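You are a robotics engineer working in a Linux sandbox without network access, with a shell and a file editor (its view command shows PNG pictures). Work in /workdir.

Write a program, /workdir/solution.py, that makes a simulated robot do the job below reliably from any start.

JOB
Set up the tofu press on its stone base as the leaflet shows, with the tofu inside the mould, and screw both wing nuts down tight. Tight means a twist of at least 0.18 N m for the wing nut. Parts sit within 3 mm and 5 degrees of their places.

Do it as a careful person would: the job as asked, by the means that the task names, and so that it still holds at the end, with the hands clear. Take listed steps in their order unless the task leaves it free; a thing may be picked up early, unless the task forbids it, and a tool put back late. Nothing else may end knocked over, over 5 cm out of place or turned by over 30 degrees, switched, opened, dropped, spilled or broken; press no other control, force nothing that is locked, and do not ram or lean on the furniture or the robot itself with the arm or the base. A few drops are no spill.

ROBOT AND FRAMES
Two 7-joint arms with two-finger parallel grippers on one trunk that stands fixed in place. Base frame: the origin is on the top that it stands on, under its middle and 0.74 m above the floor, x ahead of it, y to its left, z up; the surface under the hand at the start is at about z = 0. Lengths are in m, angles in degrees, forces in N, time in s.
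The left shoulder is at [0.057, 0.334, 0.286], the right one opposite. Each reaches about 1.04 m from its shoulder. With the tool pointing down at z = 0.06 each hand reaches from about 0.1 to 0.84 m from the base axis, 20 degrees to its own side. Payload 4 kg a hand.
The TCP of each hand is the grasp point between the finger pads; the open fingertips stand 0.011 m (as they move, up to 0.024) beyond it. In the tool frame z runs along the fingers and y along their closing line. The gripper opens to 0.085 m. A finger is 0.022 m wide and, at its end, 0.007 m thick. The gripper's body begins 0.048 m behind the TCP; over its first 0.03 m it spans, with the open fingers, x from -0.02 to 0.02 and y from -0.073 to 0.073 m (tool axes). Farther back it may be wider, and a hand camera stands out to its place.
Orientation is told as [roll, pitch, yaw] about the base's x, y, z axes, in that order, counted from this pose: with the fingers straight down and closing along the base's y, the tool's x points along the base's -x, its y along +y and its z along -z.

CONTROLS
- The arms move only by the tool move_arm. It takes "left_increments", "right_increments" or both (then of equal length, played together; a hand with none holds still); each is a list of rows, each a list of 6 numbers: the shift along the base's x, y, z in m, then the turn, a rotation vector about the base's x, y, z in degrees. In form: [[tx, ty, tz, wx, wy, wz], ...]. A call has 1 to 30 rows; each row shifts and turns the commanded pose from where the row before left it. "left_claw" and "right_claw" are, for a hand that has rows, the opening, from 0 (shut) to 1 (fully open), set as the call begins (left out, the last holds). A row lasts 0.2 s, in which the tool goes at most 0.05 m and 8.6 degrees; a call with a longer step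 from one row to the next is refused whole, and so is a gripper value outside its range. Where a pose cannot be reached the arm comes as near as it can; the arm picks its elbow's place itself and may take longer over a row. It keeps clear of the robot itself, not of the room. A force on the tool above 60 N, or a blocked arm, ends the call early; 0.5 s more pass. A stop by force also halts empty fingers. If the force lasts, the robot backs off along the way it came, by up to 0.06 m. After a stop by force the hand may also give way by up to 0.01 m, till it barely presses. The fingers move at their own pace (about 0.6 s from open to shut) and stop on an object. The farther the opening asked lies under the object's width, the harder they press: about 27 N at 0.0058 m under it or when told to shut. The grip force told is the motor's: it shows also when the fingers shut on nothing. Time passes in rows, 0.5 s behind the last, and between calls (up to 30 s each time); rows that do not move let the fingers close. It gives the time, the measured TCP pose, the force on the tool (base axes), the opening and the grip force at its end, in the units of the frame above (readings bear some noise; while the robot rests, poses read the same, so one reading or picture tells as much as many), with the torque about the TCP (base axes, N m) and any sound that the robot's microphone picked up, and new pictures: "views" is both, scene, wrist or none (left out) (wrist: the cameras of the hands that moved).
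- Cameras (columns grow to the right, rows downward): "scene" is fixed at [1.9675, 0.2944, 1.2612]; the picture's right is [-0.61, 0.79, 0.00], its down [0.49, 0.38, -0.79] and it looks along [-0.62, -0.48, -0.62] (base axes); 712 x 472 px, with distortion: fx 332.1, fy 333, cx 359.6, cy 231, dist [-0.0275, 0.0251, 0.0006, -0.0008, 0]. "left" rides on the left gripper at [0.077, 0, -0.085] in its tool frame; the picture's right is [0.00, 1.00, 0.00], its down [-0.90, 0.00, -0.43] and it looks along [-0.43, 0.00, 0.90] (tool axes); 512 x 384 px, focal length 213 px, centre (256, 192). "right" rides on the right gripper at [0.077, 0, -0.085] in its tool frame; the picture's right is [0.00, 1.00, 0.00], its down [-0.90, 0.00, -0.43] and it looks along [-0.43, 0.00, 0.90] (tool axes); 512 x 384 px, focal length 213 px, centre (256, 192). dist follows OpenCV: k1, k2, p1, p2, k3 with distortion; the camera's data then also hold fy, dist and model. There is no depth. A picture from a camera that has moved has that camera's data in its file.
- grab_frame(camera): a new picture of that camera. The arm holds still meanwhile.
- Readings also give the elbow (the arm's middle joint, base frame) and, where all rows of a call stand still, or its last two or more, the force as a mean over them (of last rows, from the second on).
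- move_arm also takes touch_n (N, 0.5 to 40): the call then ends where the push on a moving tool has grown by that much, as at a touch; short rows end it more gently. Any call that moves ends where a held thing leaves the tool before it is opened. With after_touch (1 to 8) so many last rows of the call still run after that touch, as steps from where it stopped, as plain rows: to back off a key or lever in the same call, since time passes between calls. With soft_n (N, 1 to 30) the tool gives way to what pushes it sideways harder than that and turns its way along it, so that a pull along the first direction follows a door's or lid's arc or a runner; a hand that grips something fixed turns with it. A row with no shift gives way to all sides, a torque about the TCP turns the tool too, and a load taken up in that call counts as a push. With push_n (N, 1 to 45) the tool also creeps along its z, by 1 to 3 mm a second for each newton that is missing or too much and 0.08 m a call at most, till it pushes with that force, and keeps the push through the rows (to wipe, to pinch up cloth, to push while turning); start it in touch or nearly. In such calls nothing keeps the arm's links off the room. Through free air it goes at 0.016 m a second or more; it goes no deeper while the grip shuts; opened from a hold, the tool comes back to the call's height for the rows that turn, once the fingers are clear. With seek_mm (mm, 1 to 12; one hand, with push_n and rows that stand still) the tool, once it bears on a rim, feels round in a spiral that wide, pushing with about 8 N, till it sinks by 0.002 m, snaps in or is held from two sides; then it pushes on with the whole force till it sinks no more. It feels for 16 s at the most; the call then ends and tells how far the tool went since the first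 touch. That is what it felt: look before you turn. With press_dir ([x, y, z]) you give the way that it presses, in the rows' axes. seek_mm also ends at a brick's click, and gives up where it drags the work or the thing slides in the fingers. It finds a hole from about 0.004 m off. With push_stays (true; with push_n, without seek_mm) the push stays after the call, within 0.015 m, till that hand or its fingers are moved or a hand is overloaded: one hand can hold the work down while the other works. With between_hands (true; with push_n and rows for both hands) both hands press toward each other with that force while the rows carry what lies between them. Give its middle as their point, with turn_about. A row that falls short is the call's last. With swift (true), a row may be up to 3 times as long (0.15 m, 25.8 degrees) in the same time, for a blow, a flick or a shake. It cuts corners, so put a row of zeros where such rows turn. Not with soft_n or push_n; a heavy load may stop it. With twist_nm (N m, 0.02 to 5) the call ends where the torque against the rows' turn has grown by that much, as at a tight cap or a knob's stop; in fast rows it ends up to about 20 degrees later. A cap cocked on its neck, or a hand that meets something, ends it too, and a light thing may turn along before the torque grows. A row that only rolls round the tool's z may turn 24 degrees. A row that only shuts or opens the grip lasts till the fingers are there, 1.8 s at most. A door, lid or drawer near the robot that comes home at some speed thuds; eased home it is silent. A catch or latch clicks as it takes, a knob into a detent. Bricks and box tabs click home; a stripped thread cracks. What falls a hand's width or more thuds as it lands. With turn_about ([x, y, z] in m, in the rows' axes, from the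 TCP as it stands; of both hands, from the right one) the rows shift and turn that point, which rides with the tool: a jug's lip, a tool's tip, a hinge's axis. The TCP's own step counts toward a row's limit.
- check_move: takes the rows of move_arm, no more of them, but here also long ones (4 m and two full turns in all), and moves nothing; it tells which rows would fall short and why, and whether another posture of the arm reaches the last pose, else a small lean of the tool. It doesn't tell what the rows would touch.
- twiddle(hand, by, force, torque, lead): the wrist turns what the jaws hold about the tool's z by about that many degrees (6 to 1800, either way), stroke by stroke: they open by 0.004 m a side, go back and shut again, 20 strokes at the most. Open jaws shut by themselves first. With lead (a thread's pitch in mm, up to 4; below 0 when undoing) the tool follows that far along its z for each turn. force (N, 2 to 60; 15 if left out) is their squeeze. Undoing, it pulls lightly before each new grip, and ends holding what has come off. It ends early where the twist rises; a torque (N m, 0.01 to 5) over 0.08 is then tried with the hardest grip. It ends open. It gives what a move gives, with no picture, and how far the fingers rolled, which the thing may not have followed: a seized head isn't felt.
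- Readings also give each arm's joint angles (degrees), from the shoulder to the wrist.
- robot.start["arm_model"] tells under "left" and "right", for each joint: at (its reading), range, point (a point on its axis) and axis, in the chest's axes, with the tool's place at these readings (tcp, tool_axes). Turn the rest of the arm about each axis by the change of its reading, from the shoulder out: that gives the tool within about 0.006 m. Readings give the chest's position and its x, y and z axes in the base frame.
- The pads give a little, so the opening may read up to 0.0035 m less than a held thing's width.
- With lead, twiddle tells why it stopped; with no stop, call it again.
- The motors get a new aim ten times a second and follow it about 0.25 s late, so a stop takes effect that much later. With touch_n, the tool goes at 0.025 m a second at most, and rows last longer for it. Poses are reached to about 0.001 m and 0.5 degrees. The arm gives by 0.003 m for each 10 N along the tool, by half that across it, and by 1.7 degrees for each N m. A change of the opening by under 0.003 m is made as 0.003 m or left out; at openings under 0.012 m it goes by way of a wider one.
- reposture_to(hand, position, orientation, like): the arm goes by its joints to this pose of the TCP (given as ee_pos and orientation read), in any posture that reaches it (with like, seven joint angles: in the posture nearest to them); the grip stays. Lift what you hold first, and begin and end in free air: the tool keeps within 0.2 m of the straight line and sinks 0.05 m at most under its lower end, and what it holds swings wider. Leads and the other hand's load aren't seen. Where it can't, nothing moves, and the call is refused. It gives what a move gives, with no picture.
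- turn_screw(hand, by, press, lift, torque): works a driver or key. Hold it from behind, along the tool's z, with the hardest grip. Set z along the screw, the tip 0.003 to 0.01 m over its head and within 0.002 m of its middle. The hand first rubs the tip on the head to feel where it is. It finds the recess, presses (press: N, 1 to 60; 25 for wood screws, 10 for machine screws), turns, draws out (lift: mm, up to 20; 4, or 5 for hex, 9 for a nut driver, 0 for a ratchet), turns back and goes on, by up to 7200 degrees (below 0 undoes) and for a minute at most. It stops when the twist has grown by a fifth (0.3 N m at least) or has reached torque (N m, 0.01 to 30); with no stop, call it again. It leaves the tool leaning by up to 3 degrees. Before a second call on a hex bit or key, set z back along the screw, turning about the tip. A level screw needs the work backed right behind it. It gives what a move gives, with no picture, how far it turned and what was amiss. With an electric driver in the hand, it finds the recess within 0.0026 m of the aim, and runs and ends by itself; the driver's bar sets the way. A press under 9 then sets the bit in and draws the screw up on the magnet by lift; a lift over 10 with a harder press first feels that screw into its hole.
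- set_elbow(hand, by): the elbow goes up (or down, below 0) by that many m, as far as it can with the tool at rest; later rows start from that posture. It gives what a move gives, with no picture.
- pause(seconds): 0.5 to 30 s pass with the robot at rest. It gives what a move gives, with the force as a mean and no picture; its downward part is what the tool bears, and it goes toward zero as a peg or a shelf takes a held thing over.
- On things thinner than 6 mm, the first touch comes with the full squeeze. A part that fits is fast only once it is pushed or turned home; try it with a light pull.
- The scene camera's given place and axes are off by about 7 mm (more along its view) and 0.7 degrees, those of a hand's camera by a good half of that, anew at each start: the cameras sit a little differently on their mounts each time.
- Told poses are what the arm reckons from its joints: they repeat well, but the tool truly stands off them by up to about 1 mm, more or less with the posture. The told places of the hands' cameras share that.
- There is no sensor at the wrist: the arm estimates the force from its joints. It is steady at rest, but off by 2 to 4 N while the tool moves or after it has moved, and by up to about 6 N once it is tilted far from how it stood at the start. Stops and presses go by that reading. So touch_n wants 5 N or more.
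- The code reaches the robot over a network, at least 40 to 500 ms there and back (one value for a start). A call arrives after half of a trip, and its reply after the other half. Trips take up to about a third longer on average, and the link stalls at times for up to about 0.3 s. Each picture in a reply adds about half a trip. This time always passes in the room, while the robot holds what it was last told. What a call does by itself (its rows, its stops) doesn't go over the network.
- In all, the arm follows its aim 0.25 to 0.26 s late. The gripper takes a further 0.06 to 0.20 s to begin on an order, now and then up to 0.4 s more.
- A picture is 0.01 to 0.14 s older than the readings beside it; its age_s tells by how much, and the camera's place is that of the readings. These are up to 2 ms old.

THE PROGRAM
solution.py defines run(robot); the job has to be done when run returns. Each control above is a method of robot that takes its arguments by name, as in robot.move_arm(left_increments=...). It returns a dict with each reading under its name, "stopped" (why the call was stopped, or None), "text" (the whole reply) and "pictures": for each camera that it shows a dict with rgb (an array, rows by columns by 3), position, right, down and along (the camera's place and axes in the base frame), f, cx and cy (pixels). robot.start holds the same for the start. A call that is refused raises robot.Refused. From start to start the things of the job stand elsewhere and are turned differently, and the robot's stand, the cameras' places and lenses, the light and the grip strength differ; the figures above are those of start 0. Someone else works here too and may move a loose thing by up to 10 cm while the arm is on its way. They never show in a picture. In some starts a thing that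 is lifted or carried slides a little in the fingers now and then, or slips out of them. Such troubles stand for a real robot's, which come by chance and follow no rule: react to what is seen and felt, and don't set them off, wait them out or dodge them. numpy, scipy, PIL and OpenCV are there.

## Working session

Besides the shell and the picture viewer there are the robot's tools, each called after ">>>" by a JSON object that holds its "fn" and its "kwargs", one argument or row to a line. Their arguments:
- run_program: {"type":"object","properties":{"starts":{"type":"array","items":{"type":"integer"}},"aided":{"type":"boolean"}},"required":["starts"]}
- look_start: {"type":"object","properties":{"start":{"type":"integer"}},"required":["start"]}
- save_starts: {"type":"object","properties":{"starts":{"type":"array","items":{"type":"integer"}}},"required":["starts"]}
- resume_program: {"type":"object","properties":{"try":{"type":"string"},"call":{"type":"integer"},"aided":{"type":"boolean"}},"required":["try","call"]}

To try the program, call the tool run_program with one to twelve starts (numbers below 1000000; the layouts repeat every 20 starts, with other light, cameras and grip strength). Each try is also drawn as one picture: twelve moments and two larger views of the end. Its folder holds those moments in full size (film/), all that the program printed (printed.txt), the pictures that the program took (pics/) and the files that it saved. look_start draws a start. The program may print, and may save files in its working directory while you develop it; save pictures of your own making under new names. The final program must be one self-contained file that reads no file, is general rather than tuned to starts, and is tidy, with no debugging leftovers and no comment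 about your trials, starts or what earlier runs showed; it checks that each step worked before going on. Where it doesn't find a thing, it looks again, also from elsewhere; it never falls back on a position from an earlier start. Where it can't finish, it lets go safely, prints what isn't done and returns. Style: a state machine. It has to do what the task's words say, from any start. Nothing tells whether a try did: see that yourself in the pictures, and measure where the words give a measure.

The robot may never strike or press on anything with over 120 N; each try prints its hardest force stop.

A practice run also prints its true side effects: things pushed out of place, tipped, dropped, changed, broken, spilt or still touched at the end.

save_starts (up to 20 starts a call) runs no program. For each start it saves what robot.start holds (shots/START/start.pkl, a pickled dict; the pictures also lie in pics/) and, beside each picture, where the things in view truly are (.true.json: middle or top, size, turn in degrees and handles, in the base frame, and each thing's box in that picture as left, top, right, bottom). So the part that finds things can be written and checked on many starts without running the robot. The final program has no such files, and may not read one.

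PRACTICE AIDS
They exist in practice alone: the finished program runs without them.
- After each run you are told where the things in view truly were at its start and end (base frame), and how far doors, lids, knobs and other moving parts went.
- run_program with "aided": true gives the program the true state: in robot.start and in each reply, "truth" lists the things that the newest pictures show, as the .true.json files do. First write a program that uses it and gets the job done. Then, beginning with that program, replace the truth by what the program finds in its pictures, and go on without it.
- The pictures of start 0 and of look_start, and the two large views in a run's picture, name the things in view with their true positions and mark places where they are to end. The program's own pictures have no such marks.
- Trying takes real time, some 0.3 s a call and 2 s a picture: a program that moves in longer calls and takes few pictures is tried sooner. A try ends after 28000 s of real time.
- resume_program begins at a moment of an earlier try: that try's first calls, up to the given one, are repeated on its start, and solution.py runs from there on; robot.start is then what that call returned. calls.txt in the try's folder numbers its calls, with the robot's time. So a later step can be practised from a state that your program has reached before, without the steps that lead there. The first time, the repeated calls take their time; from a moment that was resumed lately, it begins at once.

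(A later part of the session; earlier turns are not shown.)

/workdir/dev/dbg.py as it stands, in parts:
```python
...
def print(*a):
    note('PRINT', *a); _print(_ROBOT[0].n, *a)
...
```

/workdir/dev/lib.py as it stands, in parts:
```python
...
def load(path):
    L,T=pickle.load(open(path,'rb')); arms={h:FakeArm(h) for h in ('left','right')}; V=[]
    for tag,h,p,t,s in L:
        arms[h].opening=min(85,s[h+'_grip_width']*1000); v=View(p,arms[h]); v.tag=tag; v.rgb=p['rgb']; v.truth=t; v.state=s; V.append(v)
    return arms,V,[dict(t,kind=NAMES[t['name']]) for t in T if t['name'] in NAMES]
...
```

```bash
cd /workdir; E="$(cat X)|stroke|twists"; ./n 048_start55 806 1040 "$E|stray|check" | cut -c1-150 | head -70; python - <<'EOF'
import pickle,numpy as np
pics,log=pickle.load(open('/workdir/runs/048_start55/log.pkl','rb'))
last=None
for n in sorted(pics):
    T=[t for t in (pics[n][2] or []) if t['name']=='tofu tray']
    if T:
        c=np.int32(np.array(T[0]['centre'])*1000)
        if last is None or np.abs(c-last).max()>2: print(n,c,T[0]['tilt']); last=c
        ln=n
print(ln)
EOF
```

```text
 811 examine 0.73 [269.24 -324.52 8.07] [0. 1. -0.04] T[0 1 1]/90
 811 plan [('left', 'pass on', 0, 35, [438, 264, 99]), ('right', 'fit', 0, 39, [585, 28, 140])]
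 817 RISE left [-54.6 12. -40.2 97.4 7.5 73.5 103.1]
 821 UNTANGLE left [-54. 9.8 -39.6 88.1 6.2 84.3 104.4]
 821 RISE left [-54. 9.8 -39.6 88.1 6.2 84.3 104.4]
 826 PRINT wing nut: the left arm finds no way to its goal
 832 examine 0.73 [268.76 -324.43 7.64] [0.01 1. -0.04] T[0 0 1]/90
 832 nudge wing nut
 844 examine 0.67 [311.33 -327.96 7.11] [-0.29 0.96 -0.02] T[1 0 2]/90
 844 nudge wing nut
 856 examine 0.73 [344.42 -330.31 6.14] [-0.24 0.97 -0.05] T[1 0 3]/90
 856 nudge wing nut
 868 examine 0.68 [375.18 -332.08 6.27] [-0.25 0.97 -0.08] T[1 -1 3]/90
 868 nudge wing nut
 880 examine 0.75 [406.75 -303.98 7.63] [-0.29 0.95 -0.07] T[0 0 1]/90
 880 plan [('right', 'pass on', 7, 35, [438, -264, 99]), ('left', 'fit', 0, 44, [585, 28, 140])]
 885 PRINT wing nut: the fingers met something
 893 examine 0.72 [407.2 -303.91 8.69] [-0.36 0.93 -0.07] T[0 0 0]/90
 893 plan [('right', 'pass on', 8, 56, [517, -267, 101]), ('left', 'fit', 0, 44, [585, 28, 140])]
 898 PRINT wing nut: the fingers met something
 906 examine 0.74 [407.19 -303.89 8.84] [-0.37 0.93 -0.09] T[0 0 0]/90
 906 nudge wing nut
 918 examine 0.78 [447.92 -304.84 6.39] [-0.25 0.97 -0.02] T[1 0 3]/90
 918 plan [('right', 'pass on', 7, 35, [438, -264, 99]), ('left', 'fit', 0, 44, [585, 28, 140])]
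 923 PRINT wing nut: the fingers met something
 931 examine 0.76 [447.59 -304.63 7.2] [-0.27 0.96 -0.06] T[0 0 2]/90
 931 plan [('right', 'pass on', 8, 56, [517, -267, 101]), ('left', 'fit', 0, 44, [585, 28, 140])]
 936 PRINT wing nut: the fingers met something
 944 examine 0.77 [447.79 -304.78 7.89] [-0.31 0.95 -0.08] T[0 0 1]/90
 944 nudge wing nut
 956 examine 0.78 [488.56 -304.24 8.08] [-0.33 0.94 -0.07] T[0 -1 1]/90
 956 plan [('right', 'pass on', 7, 35, [438, -264, 99]), ('left', 'fit', 0, 44, [585, 28, 140])]
 961 PRINT wing nut: the fingers met something
 969 examine 0.79 [488.63 -304.01 8.61] [-0.36 0.93 -0.1] T[0 -1 0]/90
 969 plan [('right', 'pass on', 8, 56, [517, -267, 101]), ('left', 'fit', 0, 44, [585, 28, 140])]
 974 PRINT wing nut: the fingers met something
 982 examine 0.80 [488.68 -304.36 7.41] [-0.3 0.95 -0.07] T[0 -1 2]/90
 982 nudge wing nut
 987 SOUND heard: thud
 994 examine 0.79 [532.21 -305.81 6.96] [-0.27 0.96 -0.] T[1 0 2]/90
 994 plan [('right', 'pass on', 7, 35, [438, -264, 99]), ('left', 'fit', 0, 44, [585, 28, 140])]
1001 pick 0.78 [-0.17 0.59 -0.56] 20.30 27.70 [1.5 -0.3 1.1] T[1 0 2]/90
1005 stop: stopped in row 6 (right hand): the held thing left the tool; the commanded pose is now the measured one
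1005 PRINT wing nut: the right hand did not reach its goal (stopped in row 6 (right hand): the held thing left the tool; the commanded pose is now the
1007 look_nearby wing nut
1022 examine 0.78 [544.08 -318.25 7.24] [0.01 0.85 -0.53] T[0 -1 1]/122
1022 nudge wing nut
1034 examine 0.79 [580.19 -309.98 6.61] [0.01 0.85 -0.53] T[0 0 1]/122
1034 nudge wing nut
1034 PRINT wing nut: no grip is free
1034 finish wing nut
1036 PRINT Not done: wing nut.
1036 cpu 189.39 MB 169.14
5 [ 483 -323    7] 0
841 [ 494 -324    7] 0
853 [ 525 -325    7] 0
865 [ 549 -325    7] 0
877 [ 580 -316    7] 0
915 [ 622 -319    7] 0
953 [ 662 -321    7] 0
982
```

```bash
cd /workdir; E="$(cat X)|stroke|twists|stray|watch|slides"; ./n 048_start55 811 826 "$E" | cut -c1-210 | sed 's/(1 is at the shoulder)//g' | head -12; grep -a "check:" runs/048_start55/notes.txt | sed -n '3p' | cut -c1-260; echo; ./n 048_start57 912 965 "$E" | sed 's/(1 is at the shoulder)//g; s/hand would fall short//' | cut -c1-130 | head -36;  for r in 048_start64 045_start29 045_start70 045_start52 035_start15 035_start44; do awk '/ examine \[/{k=($0~/wing/)} k&&/ examine [0-9]| plan \[\(|nudge/' runs/$r/notes.txt | sed -E 's/ +/ /g' | cut -c1-120; echo; done
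```

```text
 811 examine 0.73 [269.24 -324.52 8.07] [0. 1. -0.04] T[0 1 1]/90
 811 plan [('left', 'pass on', 0, 35, [438, 264, 99]), ('right', 'fit', 0, 39, [585, 28, 140])]
 815 check: left hand would fall short: row 3, 4 (row 3: joint 6 at its end ; short by 0.075 m and 6.0 degrees; another posture of the arm reaches t
 816 check: left hand would fall short: row 4, 5 (row 4: joint 6 at its end ; short by 0.097 m and 8.0 degrees; another posture of the arm reaches t
 817 check: left hand would fall short: row 4, 5 (row 4: joint 6 at its end ; short by 0.092 m and 2.0 degrees; another posture of the arm reaches t
 817 RISE left [-54.6 12. -40.2 97.4 7.5 73.5 103.1]
 819 check: left hand would fall short: row 3, 4 (row 3: joint 6 at its end ; short by 0.076 m and 6.0 degrees; another posture of the arm reaches t
 820 check: left hand would fall short: row 4, 5 (row 4: joint 6 at its end ; short by 0.097 m and 8.0 degrees; another posture of the arm reaches t
 821 check: left hand would fall short: row 4, 5 (row 4: joint 6 at its end ; short by 0.092 m and 2.0 degrees; another posture of the arm reaches t
 821 UNTANGLE left [-54. 9.8 -39.6 88.1 6.2 84.3 104.4]
 821 RISE left [-54. 9.8 -39.6 88.1 6.2 84.3 104.4]
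 824 check: left hand would fall short: row 3, 4 (row 3: joint 6 at its end ; short by 0.077 m and 6.0 degrees; another posture of the arm reaches t
 450    check: left hand would fall short: row 1 (row 1: joint 6 at its end (1 is at the shoulder); short by 0.068 m and 0.0 degrees; another posture of the arm reaches the last pose)

 912 check: left : row 4 (row 4: joint 4, 6 at its end ; short by 0.013 m and 1.0 degrees; another posture of the arm reaches t
 912 RISE left [-20.7 8.7 0.4 98.2 0.1 73.3 111.1]
 914 check: left : row 3, 4 (row 3: joint 6 at its end ; short by 0.054 m and 7.0 degrees; another posture of the arm reaches t
 915 check: left : row 4, 5 (row 4: joint 6 at its end ; short by 0.067 m and 11.0 degrees; another posture of the arm reaches 
 916 check: left : row 4, 5 (row 4: joint 6 at its end ; short by 0.066 m and 4.0 degrees; another posture of the arm reaches t
 916 UNTANGLE left [-20.5 7. 0.5 89. 0.2 84.1 111.]
 916 RISE left [-20.5 7. 0.5 89. 0.2 84.1 111.]
 919 check: left : row 3, 4 (row 3: joint 6 at its end ; short by 0.073 m and 9.0 degrees; another posture of the arm reaches t
 920 check: left : row 4, 5 (row 4: joint 6 at its end ; short by 0.086 m and 14.0 degrees; another posture of the arm reaches 
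 921 check: left : row 4, 5 (row 4: joint 6 at its end ; short by 0.089 m and 6.0 degrees; another posture of the arm reaches t
 921 PRINT wing nut: the left arm finds no way to its goal
 927 examine 0.73 [417.95 -216.54 14.6] [-0.01 0.01 1.] T[-1 0 2]/0
 927 plan [('left', 'fit', 0, 36, [626, 103, 141])]
 930 check: left : row 3, 4 (row 3: joint 6 at its end ; short by 0.048 m and 6.0 degrees; another posture of the arm reaches t
 931 check: left : row 4, 5 (row 4: joint 6 at its end ; short by 0.064 m and 10.0 degrees; another posture of the arm reaches 
 932 check: left : row 4, 5 (row 4: joint 6 at its end ; short by 0.064 m and 7.0 degrees; another posture of the arm reaches t
 932 RISE left [-20.8 6.7 0.7 85.8 -0.3 87.4 111.5]
 934 check: left : row 3 (row 3: joint 6 at its end ; short by 0.032 m and 4.0 degrees; another posture of the arm reaches the 
 935 check: left : row 4 (row 4: joint 6 at its end ; short by 0.04 m and 7.0 degrees; another posture of the arm reaches the l
 936 check: left : row 4 (row 4: joint 6 at its end ; short by 0.04 m and 4.0 degrees; another posture of the arm reaches the l
 936 UNTANGLE left [-20.7 7.1 0.6 88.9 0. 84.1 111.3]
 936 RISE left [-20.7 7.1 0.6 88.9 0. 84.1 111.3]
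 939 check: left : row 3, 4 (row 3: joint 6 at its end ; short by 0.048 m and 6.0 degrees; another posture of the arm reaches t
 940 check: left : row 4, 5 (row 4: joint 6 at its end ; short by 0.064 m and 10.0 degrees; another posture of the arm reaches 
 941 check: left : row 4, 5 (row 4: joint 6 at its end ; short by 0.064 m and 7.0 degrees; another posture of the arm reaches t
 941 PRINT wing nut: the left arm finds no way to its goal
 947 examine 0.76 [417.48 -216.73 14.16] [-0. 0.01 1.] T[0 0 3]/0
 947 nudge wing nut
 959 examine 0.72 [421.45 -245.37 14.28] [-0. 0.02 1.] T[0 -1 3]/0
 959 plan [('right', 'put down', 0, 76, [420, -80, 0])]
 652 examine 0.78 [340.73 159.59 12.25] [-0.2 0.98 -0.06] T[-1 -1 2]/90
 652 nudge ['wing nut']
 664 examine 0.80 [366.68 185.83 12.02] [-0.28 0.96 -0.06] T[-1 0 2]/90
 664 plan [('left', 'pass on', 0, 41, [440, 264, 99]), ('right', 'fit', 0, 41, [615, -45, 141])]
 830 examine 0.78 [ 258.84 -300.98 7.59] [-0. 1. -0.04] T[-1 1 1]/90
 830 plan [('left', 'pass on', 0, 41, [440, 264, 99]), ('right', 'fit', 0, 59, [412, -1, 141])]

 614 examine 0.76 [339.71 326.96 13.13] [-0.27 0.96 0. ] T[ 0 -1 1]/90
 614 plan [('left', 'pass on', 0, 41, [440, 264, 99]), ('right', 'fit', 0, 49, [570, -76, 141])]
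 776 examine 0.60 [ 271.83 -291.16 8.58] [0.03 1. 0.07] T[ 0 -1 0]/90
 776 plan [('left', 'pass on', 0, 23, [447, 264, 101]), ('right', 'fit', 0, 44, [474, 108, 141])]

 674 examine 0.58 [435.28 354.46 13.03] [0.29 0.96 0.01] T[0 0 1]/90
 674 plan [('left', 'pass on', 6, 41, [440, 264, 99]), ('right', 'fit', 0, 57, [432, 4, 141])]
 836 examine 0.67 [ 301.29 -314.89 7.71] [0.01 1. 0. ] T[-1 -1 1]/90
 836 plan [('right', 'pass on', 8, 40, [440, -264, 99]), ('left', 'fit', 0, 29, [641, 14, 141])]

 637 examine 0.62 [ 326.38 -328.22 9.88] [ 0.01 1. -0.02] T[-1 -2 -1]/90
 637 plan [('right', 'pass on', 8, 22, [445, -266, 161]), ('left', 'fit', 0, 24, [662, 34, 141])]
 862 examine 0.44 [319.52 263.22 9.49] [-0.04 1. 0. ] T[ 0 -1 0]/90
 862 plan [('left', 'pass on', 8, 25, [437, 267, 101]), ('right', 'fit', 0, 57, [497, -93, 141])]

 680 examine 0.57 [348.92 171.94 14.9 ] [-0.2 0.98 -0.01] T[-1 0 -1]/90
 680 plan [('left', 'pass on', 0, 41, [440, 264, 99]), ('right', 'fit', 0, 61, [406, -76, 141])]
 838 examine 0.56 [ 270.07 -325.57 7.89] [0. 1. 0.02] T[-1 2 1]/90
 838 plan [('right', 'pass on', 8, 40, [440, -264, 99]), ('left', 'fit', 0, 38, [585, 28, 141])]

 779 examine 0.56 [339.49 160.63 13.89] [-0.32 0.95 -0.03] T[ 1 -1 0]/90
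 779 nudge ['wing nut']
 791 examine 0.50 [357.19 195.07 11.43] [-0.3 0.96 0.01] T[ 2 -1 3]/90
 791 plan [('left', 'pass on', 0, 53, [440, 268, 101]), ('right', 'fit', 0, 41, [614, -45, 141])]
 965 examine 0.64 [ 259.22 -298.68 8.15] [-0. 1. -0.] T[-1 -1 1]/90
 965 plan [('left', 'pass on', 0, 41, [440, 264, 99]), ('right', 'fit', 0, 58, [412, 0, 141])]
```

```bash
cd /workdir; E="$(cat X)|stroke|twists|stray|slides|check"; ./n 048_start60 215 375 "$E" | cut -c1-130; S=1.5 python dev/show.py 048_start60 283 286 290 >/dev/null
```

```text
 222 INSPECT long board 0.67 [-0.38 0.75 0.59] [0.35 0.1 -0.18] T[0 1 1]/0
 228 examine 0.74 [489.03 330.01 34.27] [0. 0.02 1.] T[0 0 1]/0
 228 plan [('left', 'fit', 0, 73, [459, 25, 28])]
 235 pick 0.86 [0.27 0.25 -0.16] 10.10 40.90 [0.2 0. 1.6] T[0 1 1]/0
 237 stop: stopped in row 4 (left hand): the held thing left the tool; the commanded pose is now the measured one
 238 PRINT long board: it slipped out of the fingers
 240 look_nearby long board
 255 examine 0.26 [664.98 333.31 40.31] [-0.26 0.31 -0.91] T[-176 -2 -5]/0
 255 PRINT long board: it is not where it was seen
 255 look_nearby long board
 270 examine 0.35 [692.82 252.43 147.98] [-0. -0.07 -1.] T[-204 79 -113]/0
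 270 PRINT long board: it is not where it was seen
 270 look_nearby long board
 285 examine 0.77 [650.79 380.81 39.33] [-0.15 -0.28 -0.95] T[-162 -50 -4]/0
 285 plan [('left', 'put down', (8.0), 44, [380, 200, 60])]
 292 pick 0.59 [0.4 -0.04 0.38] 0.00 33.30 [2.2 0.8 2.9] T[-164 -50 -4]/0
 292 PRINT long board: the fingers did not close on it
 300 examine 0.56 [651.26 379.87 39.25] [-0.15 -0.31 -0.94] T[-162 -49 -4]/0
 300 plan [('left', 'put down', (8.0), 44, [380, 200, 60])]
 307 pick 0.54 [0.51 -0.31 -0.19] 0.00 31.90 [0. 1. 2.9] T[-163 -48 -4]/0
 307 PRINT long board: the fingers did not close on it
 315 examine 0.59 [651.22 365.75 39.6] [-0.15 -0.32 -0.94] T[-162 -35 -5]/0
 315 plan [('left', 'put down', (9.875), 39, [380, 200, 60])]
 323 pick 0.51 [0.3 -0.01 0.36] 0.00 33.40 [1.5 1.4 1.9] T[-162 -35 -5]/0
 323 PRINT long board: the fingers did not close on it
 331 examine 0.61 [650.52 361.28 39.24] [-0.16 -0.3 -0.94] T[-162 -30 -4]/0
 331 plan [('left', 'put down', (9.875), 49, [380, 200, 60])]
 338 pick 0.58 [-0.19 -0.53 -0.25] 0.00 32.70 [2. 1.2 2.6] T[-163 -29 -4]/0
 338 PRINT long board: the fingers did not close on it
 346 examine 0.62 [650.58 373.99 38.69] [-0.17 -0.31 -0.94] T[-162 -43 -4]/0
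 346 plan [('left', 'put down', (9.875), 49, [380, 200, 60])]
 349 PRINT long board: it is no longer where it was seen
 358 examine 0.62 [650.5 373.77 38.94] [-0.17 -0.3 -0.94] T[-161 -43 -4]/0
 358 plan [('left', 'put down', (8.0), 44, [380, 200, 60])]
 361 PRINT long board: it is no longer where it was seen
 364 finish long board
 367 RISE left [-8.9 78.6 -35.3 2.7 26.4 117.9 -86.8]
 371 UNTANGLE left [-8.7 78.8 -35.3 2. 26.5 118.4 -86.6]
 371 RISE left [-8.7 78.8 -35.3 2. 26.5 118.4 -86.6]
 375 PRINT Not done: long board, short board, short board, pressing board, block, crossbar, wing nut, wing nut.
 375 cpu 832.37 MB 421.30
```

View /workdir/v/s.png

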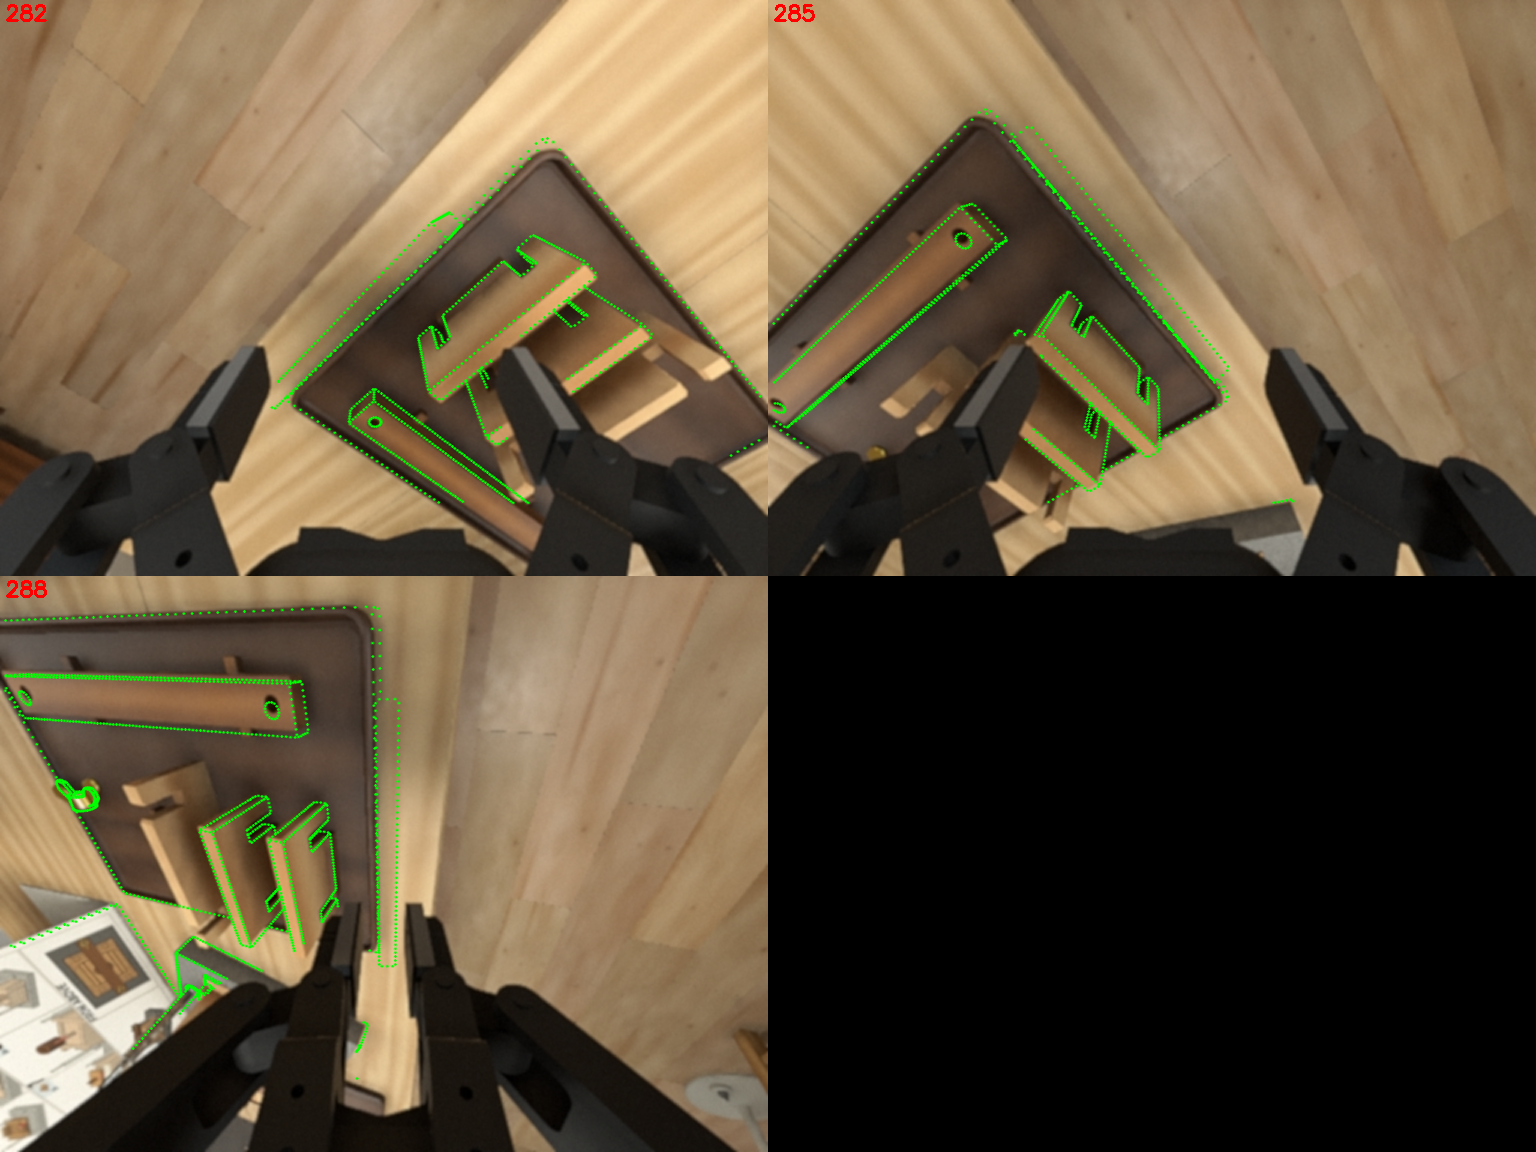

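```bash
cd /workdir; ./n 048_start60 238 285 "$(cat X)" | grep -a stray | uniq | cut -c1-110 | head -30; S=1.3 python dev/show.py 048_start60 243 246 249 >/dev/null
```

```text
 249 stray 0.01 0.61 [484.15 333.1 41.77] [0.21 0.23 0.95] T[5 -2 -7]/0
 249 stray 0.03 0.62 [630.14 369.83 39.49] [-0.19 -0.29 0.94] T[-141 -39 -4]/0
 249 stray 0.03 0.69 [630.25 366.78 39.35] [-0.27 0.29 -0.92] T[-141 -36 -4]/0
 249 stray 0.05 0.69 [630.25 366.78 39.35] [-0.27 0.29 -0.92] T[-141 -36 -4]/0
 249 stray 0.07 0.69 [630.25 366.78 39.35] [-0.27 0.29 -0.92] T[-141 -36 -4]/0
 249 stray 0.10 0.69 [630.25 366.78 39.35] [-0.27 0.29 -0.92] T[-141 -36 -4]/0
 249 stray 0.12 0.69 [630.25 366.78 39.35] [-0.27 0.29 -0.92] T[-141 -36 -4]/0
 264 stray 0.01 0.12 [457.95 25.65 58.88] [0.01 -0.01 1.] T[26 64 1]/0
 264 stray 0.01 0.43 [501.73 331.01 39.36] [-0.01 0.77 0.63] T[-13 0 -4]/0
 264 stray 0.03 0.48 [674.49 330.03 32.43] [0.29 -0.02 0.96] T[-185 1 3]/0
 264 stray 0.03 0.55 [685.19 301.03 36.35] [0.2 -0.02 -0.98] T[-196 30 -1]/0
 264 stray 0.05 0.55 [685.19 301.03 36.35] [0.2 -0.02 -0.98] T[-196 30 -1]/0
 264 stray 0.07 0.55 [685.19 301.03 36.35] [0.2 -0.02 -0.98] T[-196 30 -1]/0
 264 stray 0.10 0.55 [685.19 301.03 36.35] [0.2 -0.02 -0.98] T[-196 30 -1]/0
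 264 stray 0.12 0.55 [685.19 301.03 36.35] [0.2 -0.02 -0.98] T[-196 30 -1]/0
 264 stray 0.12 0.56 [678.11 295.79 176.29] [0.42 -0.02 -0.91] T[-189 35 -141]/0
 279 stray 0.01 0.55 [680.42 307.67 30.43] [-0.31 0.17 0.93] T[-191 23 5]/0
 279 stray 0.03 0.55 [680.42 307.67 30.43] [-0.31 0.17 0.93] T[-191 23 5]/0
 279 stray 0.03 0.66 [651.44 358.35 39.39] [-0.15 -0.31 -0.94] T[-162 -27 -4]/0
 279 stray 0.05 0.66 [651.44 358.35 39.39] [-0.15 -0.31 -0.94] T[-162 -27 -4]/0
 279 stray 0.07 0.66 [651.44 358.35 39.39] [-0.15 -0.31 -0.94] T[-162 -27 -4]/0
 279 stray 0.10 0.66 [651.44 358.35 39.39] [-0.15 -0.31 -0.94] T[-162 -27 -4]/0
 279 stray 0.12 0.66 [651.44 358.35 39.39] [-0.15 -0.31 -0.94] T[-162 -27 -4]/0
```

View /workdir/v/s.png

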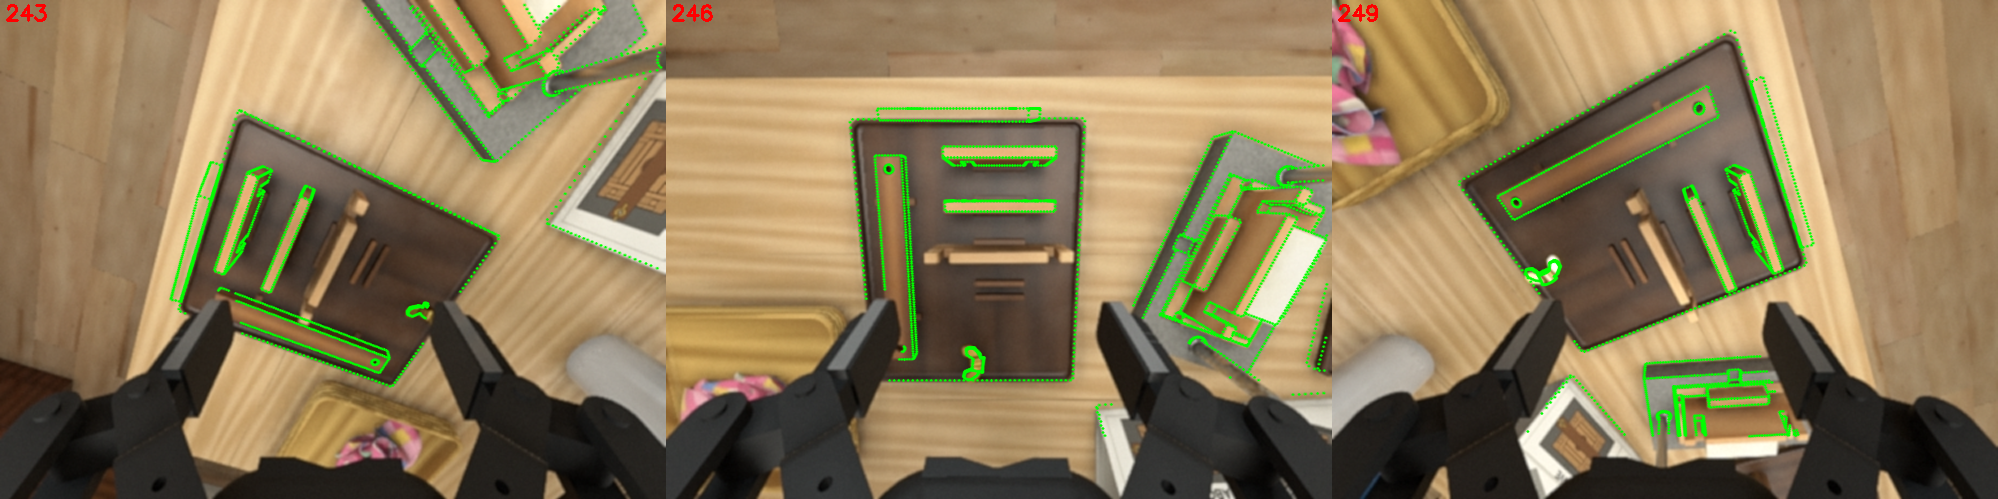

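```bash
cd /workdir; ls; wc -l src/*.py
```

```text
X
build.sh
d
dev
n
pics
runs
s
shots
solution.py
src
start0
v
   185 src/a_geom.py
   127 src/b_models.py
   208 src/c_vision.py
   162 src/d_search.py
   182 src/e_arm.py
   190 src/f_bench.py
   146 src/g_parts.py
   266 src/h_pilot.py
   541 src/i_job.py
  2007 total
```

```bash
cd /workdir; cat src/f_bench.py
```

```text
# ---------------------------------------------------------------- what is known of the table

Look = namedtuple("Look", "redness yellowness brightness")
ANY = (-9, 9)
GREY, WOOD = Look((-0.1, 0.12), (-0.15, 0.16), (0.5, 9)), Look((0.12, 0.6), (0.12, 0.7), ANY)
LOOKS = {"base": Look(ANY, ANY, ANY), "tofu": GREY, "leaflet": Look((-0.1, 0.2), (-0.15, 0.24), (0.7, 9)),
         "tray": Look(ANY, ANY, (0, 0.65))}

STANDS = {"long board": [("rack", 0)], "short board": [("rack", 0)], "crossbar": [("trestle", -70), ("trestle", 70)]}
LYING = turn(X, 90)
RESTS = {"wing nut": [LYING @ turn(Z, NUT_ROLL), LYING @ turn(Z, -NUT_ROLL), LYING, turn(X, NUT_PITCH), np.eye(3)]}
# By how much a part may have rolled over in a fall; the parts that are the same upside down.
ROLLS = {"drain board": (0, 30), "long board": (0, 45, 90, 135, 180), "short board": (0, 45, 90, 135, 180),
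         "pressing board": (0, 45, 90, 135, 180), "tofu": (0, 90), "block": (0, 90), "crossbar": (0, 90)}
# The evidence above which a close picture counts as showing a thing.
SEEN = 0.55
REVERSIBLE = ("tofu", "block", "crossbar")


def resting(kind, rotation, spot, ground):
    """The pose at which a thing, turned so, lies on the ground with its middle over the spot."""
    shape = model(kind)
    middle = rotation @ shape.centre
    return pose((spot[0] - middle[0], spot[1] - middle[1], ground - (shape.corners @ rotation[2]).min()), rotation)


def rest_poses(kind, spot, ground, rests=None):
    """Poses over a spot in all the ways that the thing can be turned about the upright."""
    step = np.clip(np.degrees(4 * MM / model(kind).radius), 2, 12)
    poses = []
    for rest in rests or RESTS.get(kind, [np.eye(3)]):
        upright = abs(rest[2, 2]) > 0.99
        yaws = [0] if upright and kind == "block" else np.arange(0, 180 if upright or kind in REVERSIBLE else 360, step)
        poses += [resting(kind, turn(Z, yaw) @ rest, spot, ground) for yaw in yaws]
    return poses


def levelled(place, height):
    return flat_pose(*place[:2, 3], height, heading(place[:3, 0]))


def on_its_face(place):
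    """The rotation nearest to that of a pose at which one of its axes is upright."""
    upward = np.abs(place[2, :3])
    axis = place[:3, :3] @ (np.sign(place[2, :3]) * (upward == upward.max()))
    return Rotation.align_vectors([Z], [axis])[0].as_matrix() @ place[:3, :3]


def colour_match(views, thing, scene):
    """The share of a thing's spots that have its colour; for all but nuts, 1 or 0 by its median colour."""
    colours = tint(views, thing, scene)
    if len(colours[0]) < 5:
        return 0.0
    if thing.kind == "wing nut":
        return np.mean(brassiness(*colours[:2]) > 0.15)
    ranges = LOOKS.get(thing.kind, WOOD)
    return float(all(low < np.median(values) < high for values, (low, high) in zip(colours, ranges)))


def evidence(views, thing, scene):
    """How well pictures bear a thing out. Shiny brass shows few of its edges, so its colour counts too."""
    return support(views, thing, scene) + (0.2 * colour_match(views, thing, scene) if thing.kind == "wing nut" else 0)


def clearance(shape, place, things):
    """About the least gap between a shape and the things or the table; below 0 where they overlap."""
    points = apply(place, np.vstack([shape.points, shape.corners]))
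    least = points[:, 2].min()
    for thing in things:
        near = points[np.linalg.norm(points - thing.centre, axis=1) < thing.shape.radius + 0.03]
        if len(near):
            theirs = apply(inverse(place) @ thing.pose, thing.shape.points[::1 + len(thing.shape.points) // 900])
            least = min(least, -thing.shape.depth(apply(inverse(thing.pose), near)).max(), -shape.depth(theirs).max())
    return least


class Bench:
    """What has been found: furnishings, loose parts, the press (its base and what sits on it), places to avoid."""

    def __init__(self):
        self.furnishings, self.loose, self.press = [], [], []
        self.surroundings = {side: Thing("surroundings", pose((0.4, 0.6 * side, 0))) for side in SIGNS}
        self.stands = []

    @property
    def things(self):
        return self.furnishings + self.loose + self.press

    @property
    def keep_out(self):
        return [*self.surroundings.values(), *self.stands]

    @property
    def base(self):
        return self.press[0]

    def others(self, thing):
        return [other for other in self.things if other is not thing]

    def seated(self, kind):
        """Poses of the parts of a kind that sit on the base, in its frame."""
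        return [inverse(self.base.pose) @ part.pose for part in self.press if part.kind == kind]

    def ground(self, spot):
        for tray in self.furnishings:
            if tray.kind == "tray" and tray.shape.depth(apply(inverse(tray.pose), [[*spot[:2], 2.5 * MM]]))[0] > 0:
                return TRAY_FLOOR * MM
        return 0.0

    def make_room(self, thing):
        """Takes the table to be clear as far to the side as a thing lies, with room for a hand."""
        side = 1 if thing.centre[1] > 0 else -1
        zone, edge = self.surroundings[side], abs(thing.centre[1]) + (0.16 if thing.kind == "tray" else 0.08)
        zone.pose = pose((0.4, max(abs(zone.pose[1, 3]), edge + 0.2) * side, 0))

    def is_free(self, shape, place, margin, ignoring, besides=()):
        things = [thing for thing in [*self.things, *self.keep_out, *besides] if thing is not ignoring]
        return clearance(shape, place, things) > margin * MM

    def elbow_room(self, part):
        """A function that tells how far some points stay beside the nearest edge of anything but the part."""
        edges = np.vstack([apply(thing.pose, thing.shape.points) for thing in self.others(part) + self.keep_out])
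        tree = cKDTree(edges[:, :2])
        return lambda points: tree.query(points[:, :2])[0].min()

    def detect(self, views, kind, poses, reach, count=4, tumbled=False):
        """Searches the views for a thing not yet known. Returns (support, thing) for the likely finds, best first."""
        searched = [view.brass() for view in views] if kind == "wing nut" else views
        things = [Thing(kind, place) for place in search(searched, model(kind), poses, reach, count, self.things)]
        for thing in things if tumbled else []:
            settle(views, thing, self.things)
        return self.weigh(views, things, tumbled)

    def weigh(self, views, things, tumbled):
        """Fits roughly placed things to the views. Returns (support, thing) for those that may be so, best first."""
        finds, tilt = [], 5 if tumbled else 0.5
        for thing in things:
            fit(views, [Body([thing], (5, 5, 3), (tilt, tilt, 5))], self.things, view_play=RIGID)
            if colour_match(views, thing, self.things) > 0.45 and not (tumbled and self.is_taken(thing)):
                finds.append((evidence(views, thing, self.things), thing))
        return sorted(finds, key=lambda find: -find[0])

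    def is_taken(self, thing):
        """Whether much of a thing would lie inside other things or under the table."""
        core = apply(thing.pose, thing.shape.core)
        inside = [other.shape.depth(apply(inverse(other.pose), core)) > MM for other in self.others(thing)]
        return np.any(inside + [core[:, 2] < -MM], axis=0).mean() > 0.15

    def find_stray(self, views, kind, spot, reach):
        """Searches around a spot for a part that was moved or fell, however it lies and whatever it lies on."""
        rests = RESTS.get(kind) or [turn(X, roll) for roll in ROLLS[kind]]
        finds = self.weigh(views, [Thing(kind, self.base.pose @ seat) for seat in seats(self, kind)[:4]], True)
        for ground in (0.005, 0.025, 0.05, 0.075, 0.1, 0.125):
            for rest in rests:
                finds += self.detect(views, kind, rest_poses(kind, spot, ground, [rest]), reach, 2, tumbled=True)
                share, part = max(finds, key=lambda find: find[0], default=(0, None))
                note("   stray", ground, share, part and part.centre * 1000, part and part.pose[2, :3], part and TRUTH(views[-1], part))
            if share > SEEN + 0.2:
                break
        if share > SEEN - 0.05:
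            if kind in REVERSIBLE and part.pose[2, 2] < 0:
                middle = pose(part.shape.centre)
                part.pose = part.pose @ middle @ pose(rotation=turn(X, 180)) @ inverse(middle)
            self.loose.append(part)
            return part
        return None

    def press_body(self, mm=2.0, degrees=0.5):
        return Body(self.press, (mm, mm, 0.7), (0.08, 0.08, degrees), expected=levelled(self.base.pose, 0))

    def nudge_press(self, view, scene, riders=()):
        """Shifts the press, and the riders with it, to where a view shows it within a few mm."""
        Body([*self.press, *riders], 1, 1).move(np.r_[likely_shifts(view, self.press, scene)[0], 0, 0, 0])

    def shows_press(self, views, scene):
        """Whether the views bear out the press at its place, by the three of its parts that they show best."""
        return np.mean(sorted(support(views, thing, scene) for thing in self.press)[-3:]) > 0.54

    def follow_press(self, views):
        """Finds the press anew near its last place. Returns whether the views bear it out."""
        poses = [levelled(self.base.pose, 0) @ flat_pose(0, 0, 0, swing) for swing in np.arange(-90, 90, 1.5)]
        before = self.base.pose
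        self.press_body().move(twist_between(before, search(views, self.base.shape, poses, 0.13)[0]))
        fit(views, [self.press_body(5, 3)], self.things, reaches=(5, 4, 3, 3, 2, 2))
        if self.shows_press(views, self.things):
            return True
        self.press_body().move(twist_between(self.base.pose, before))
        return False
```

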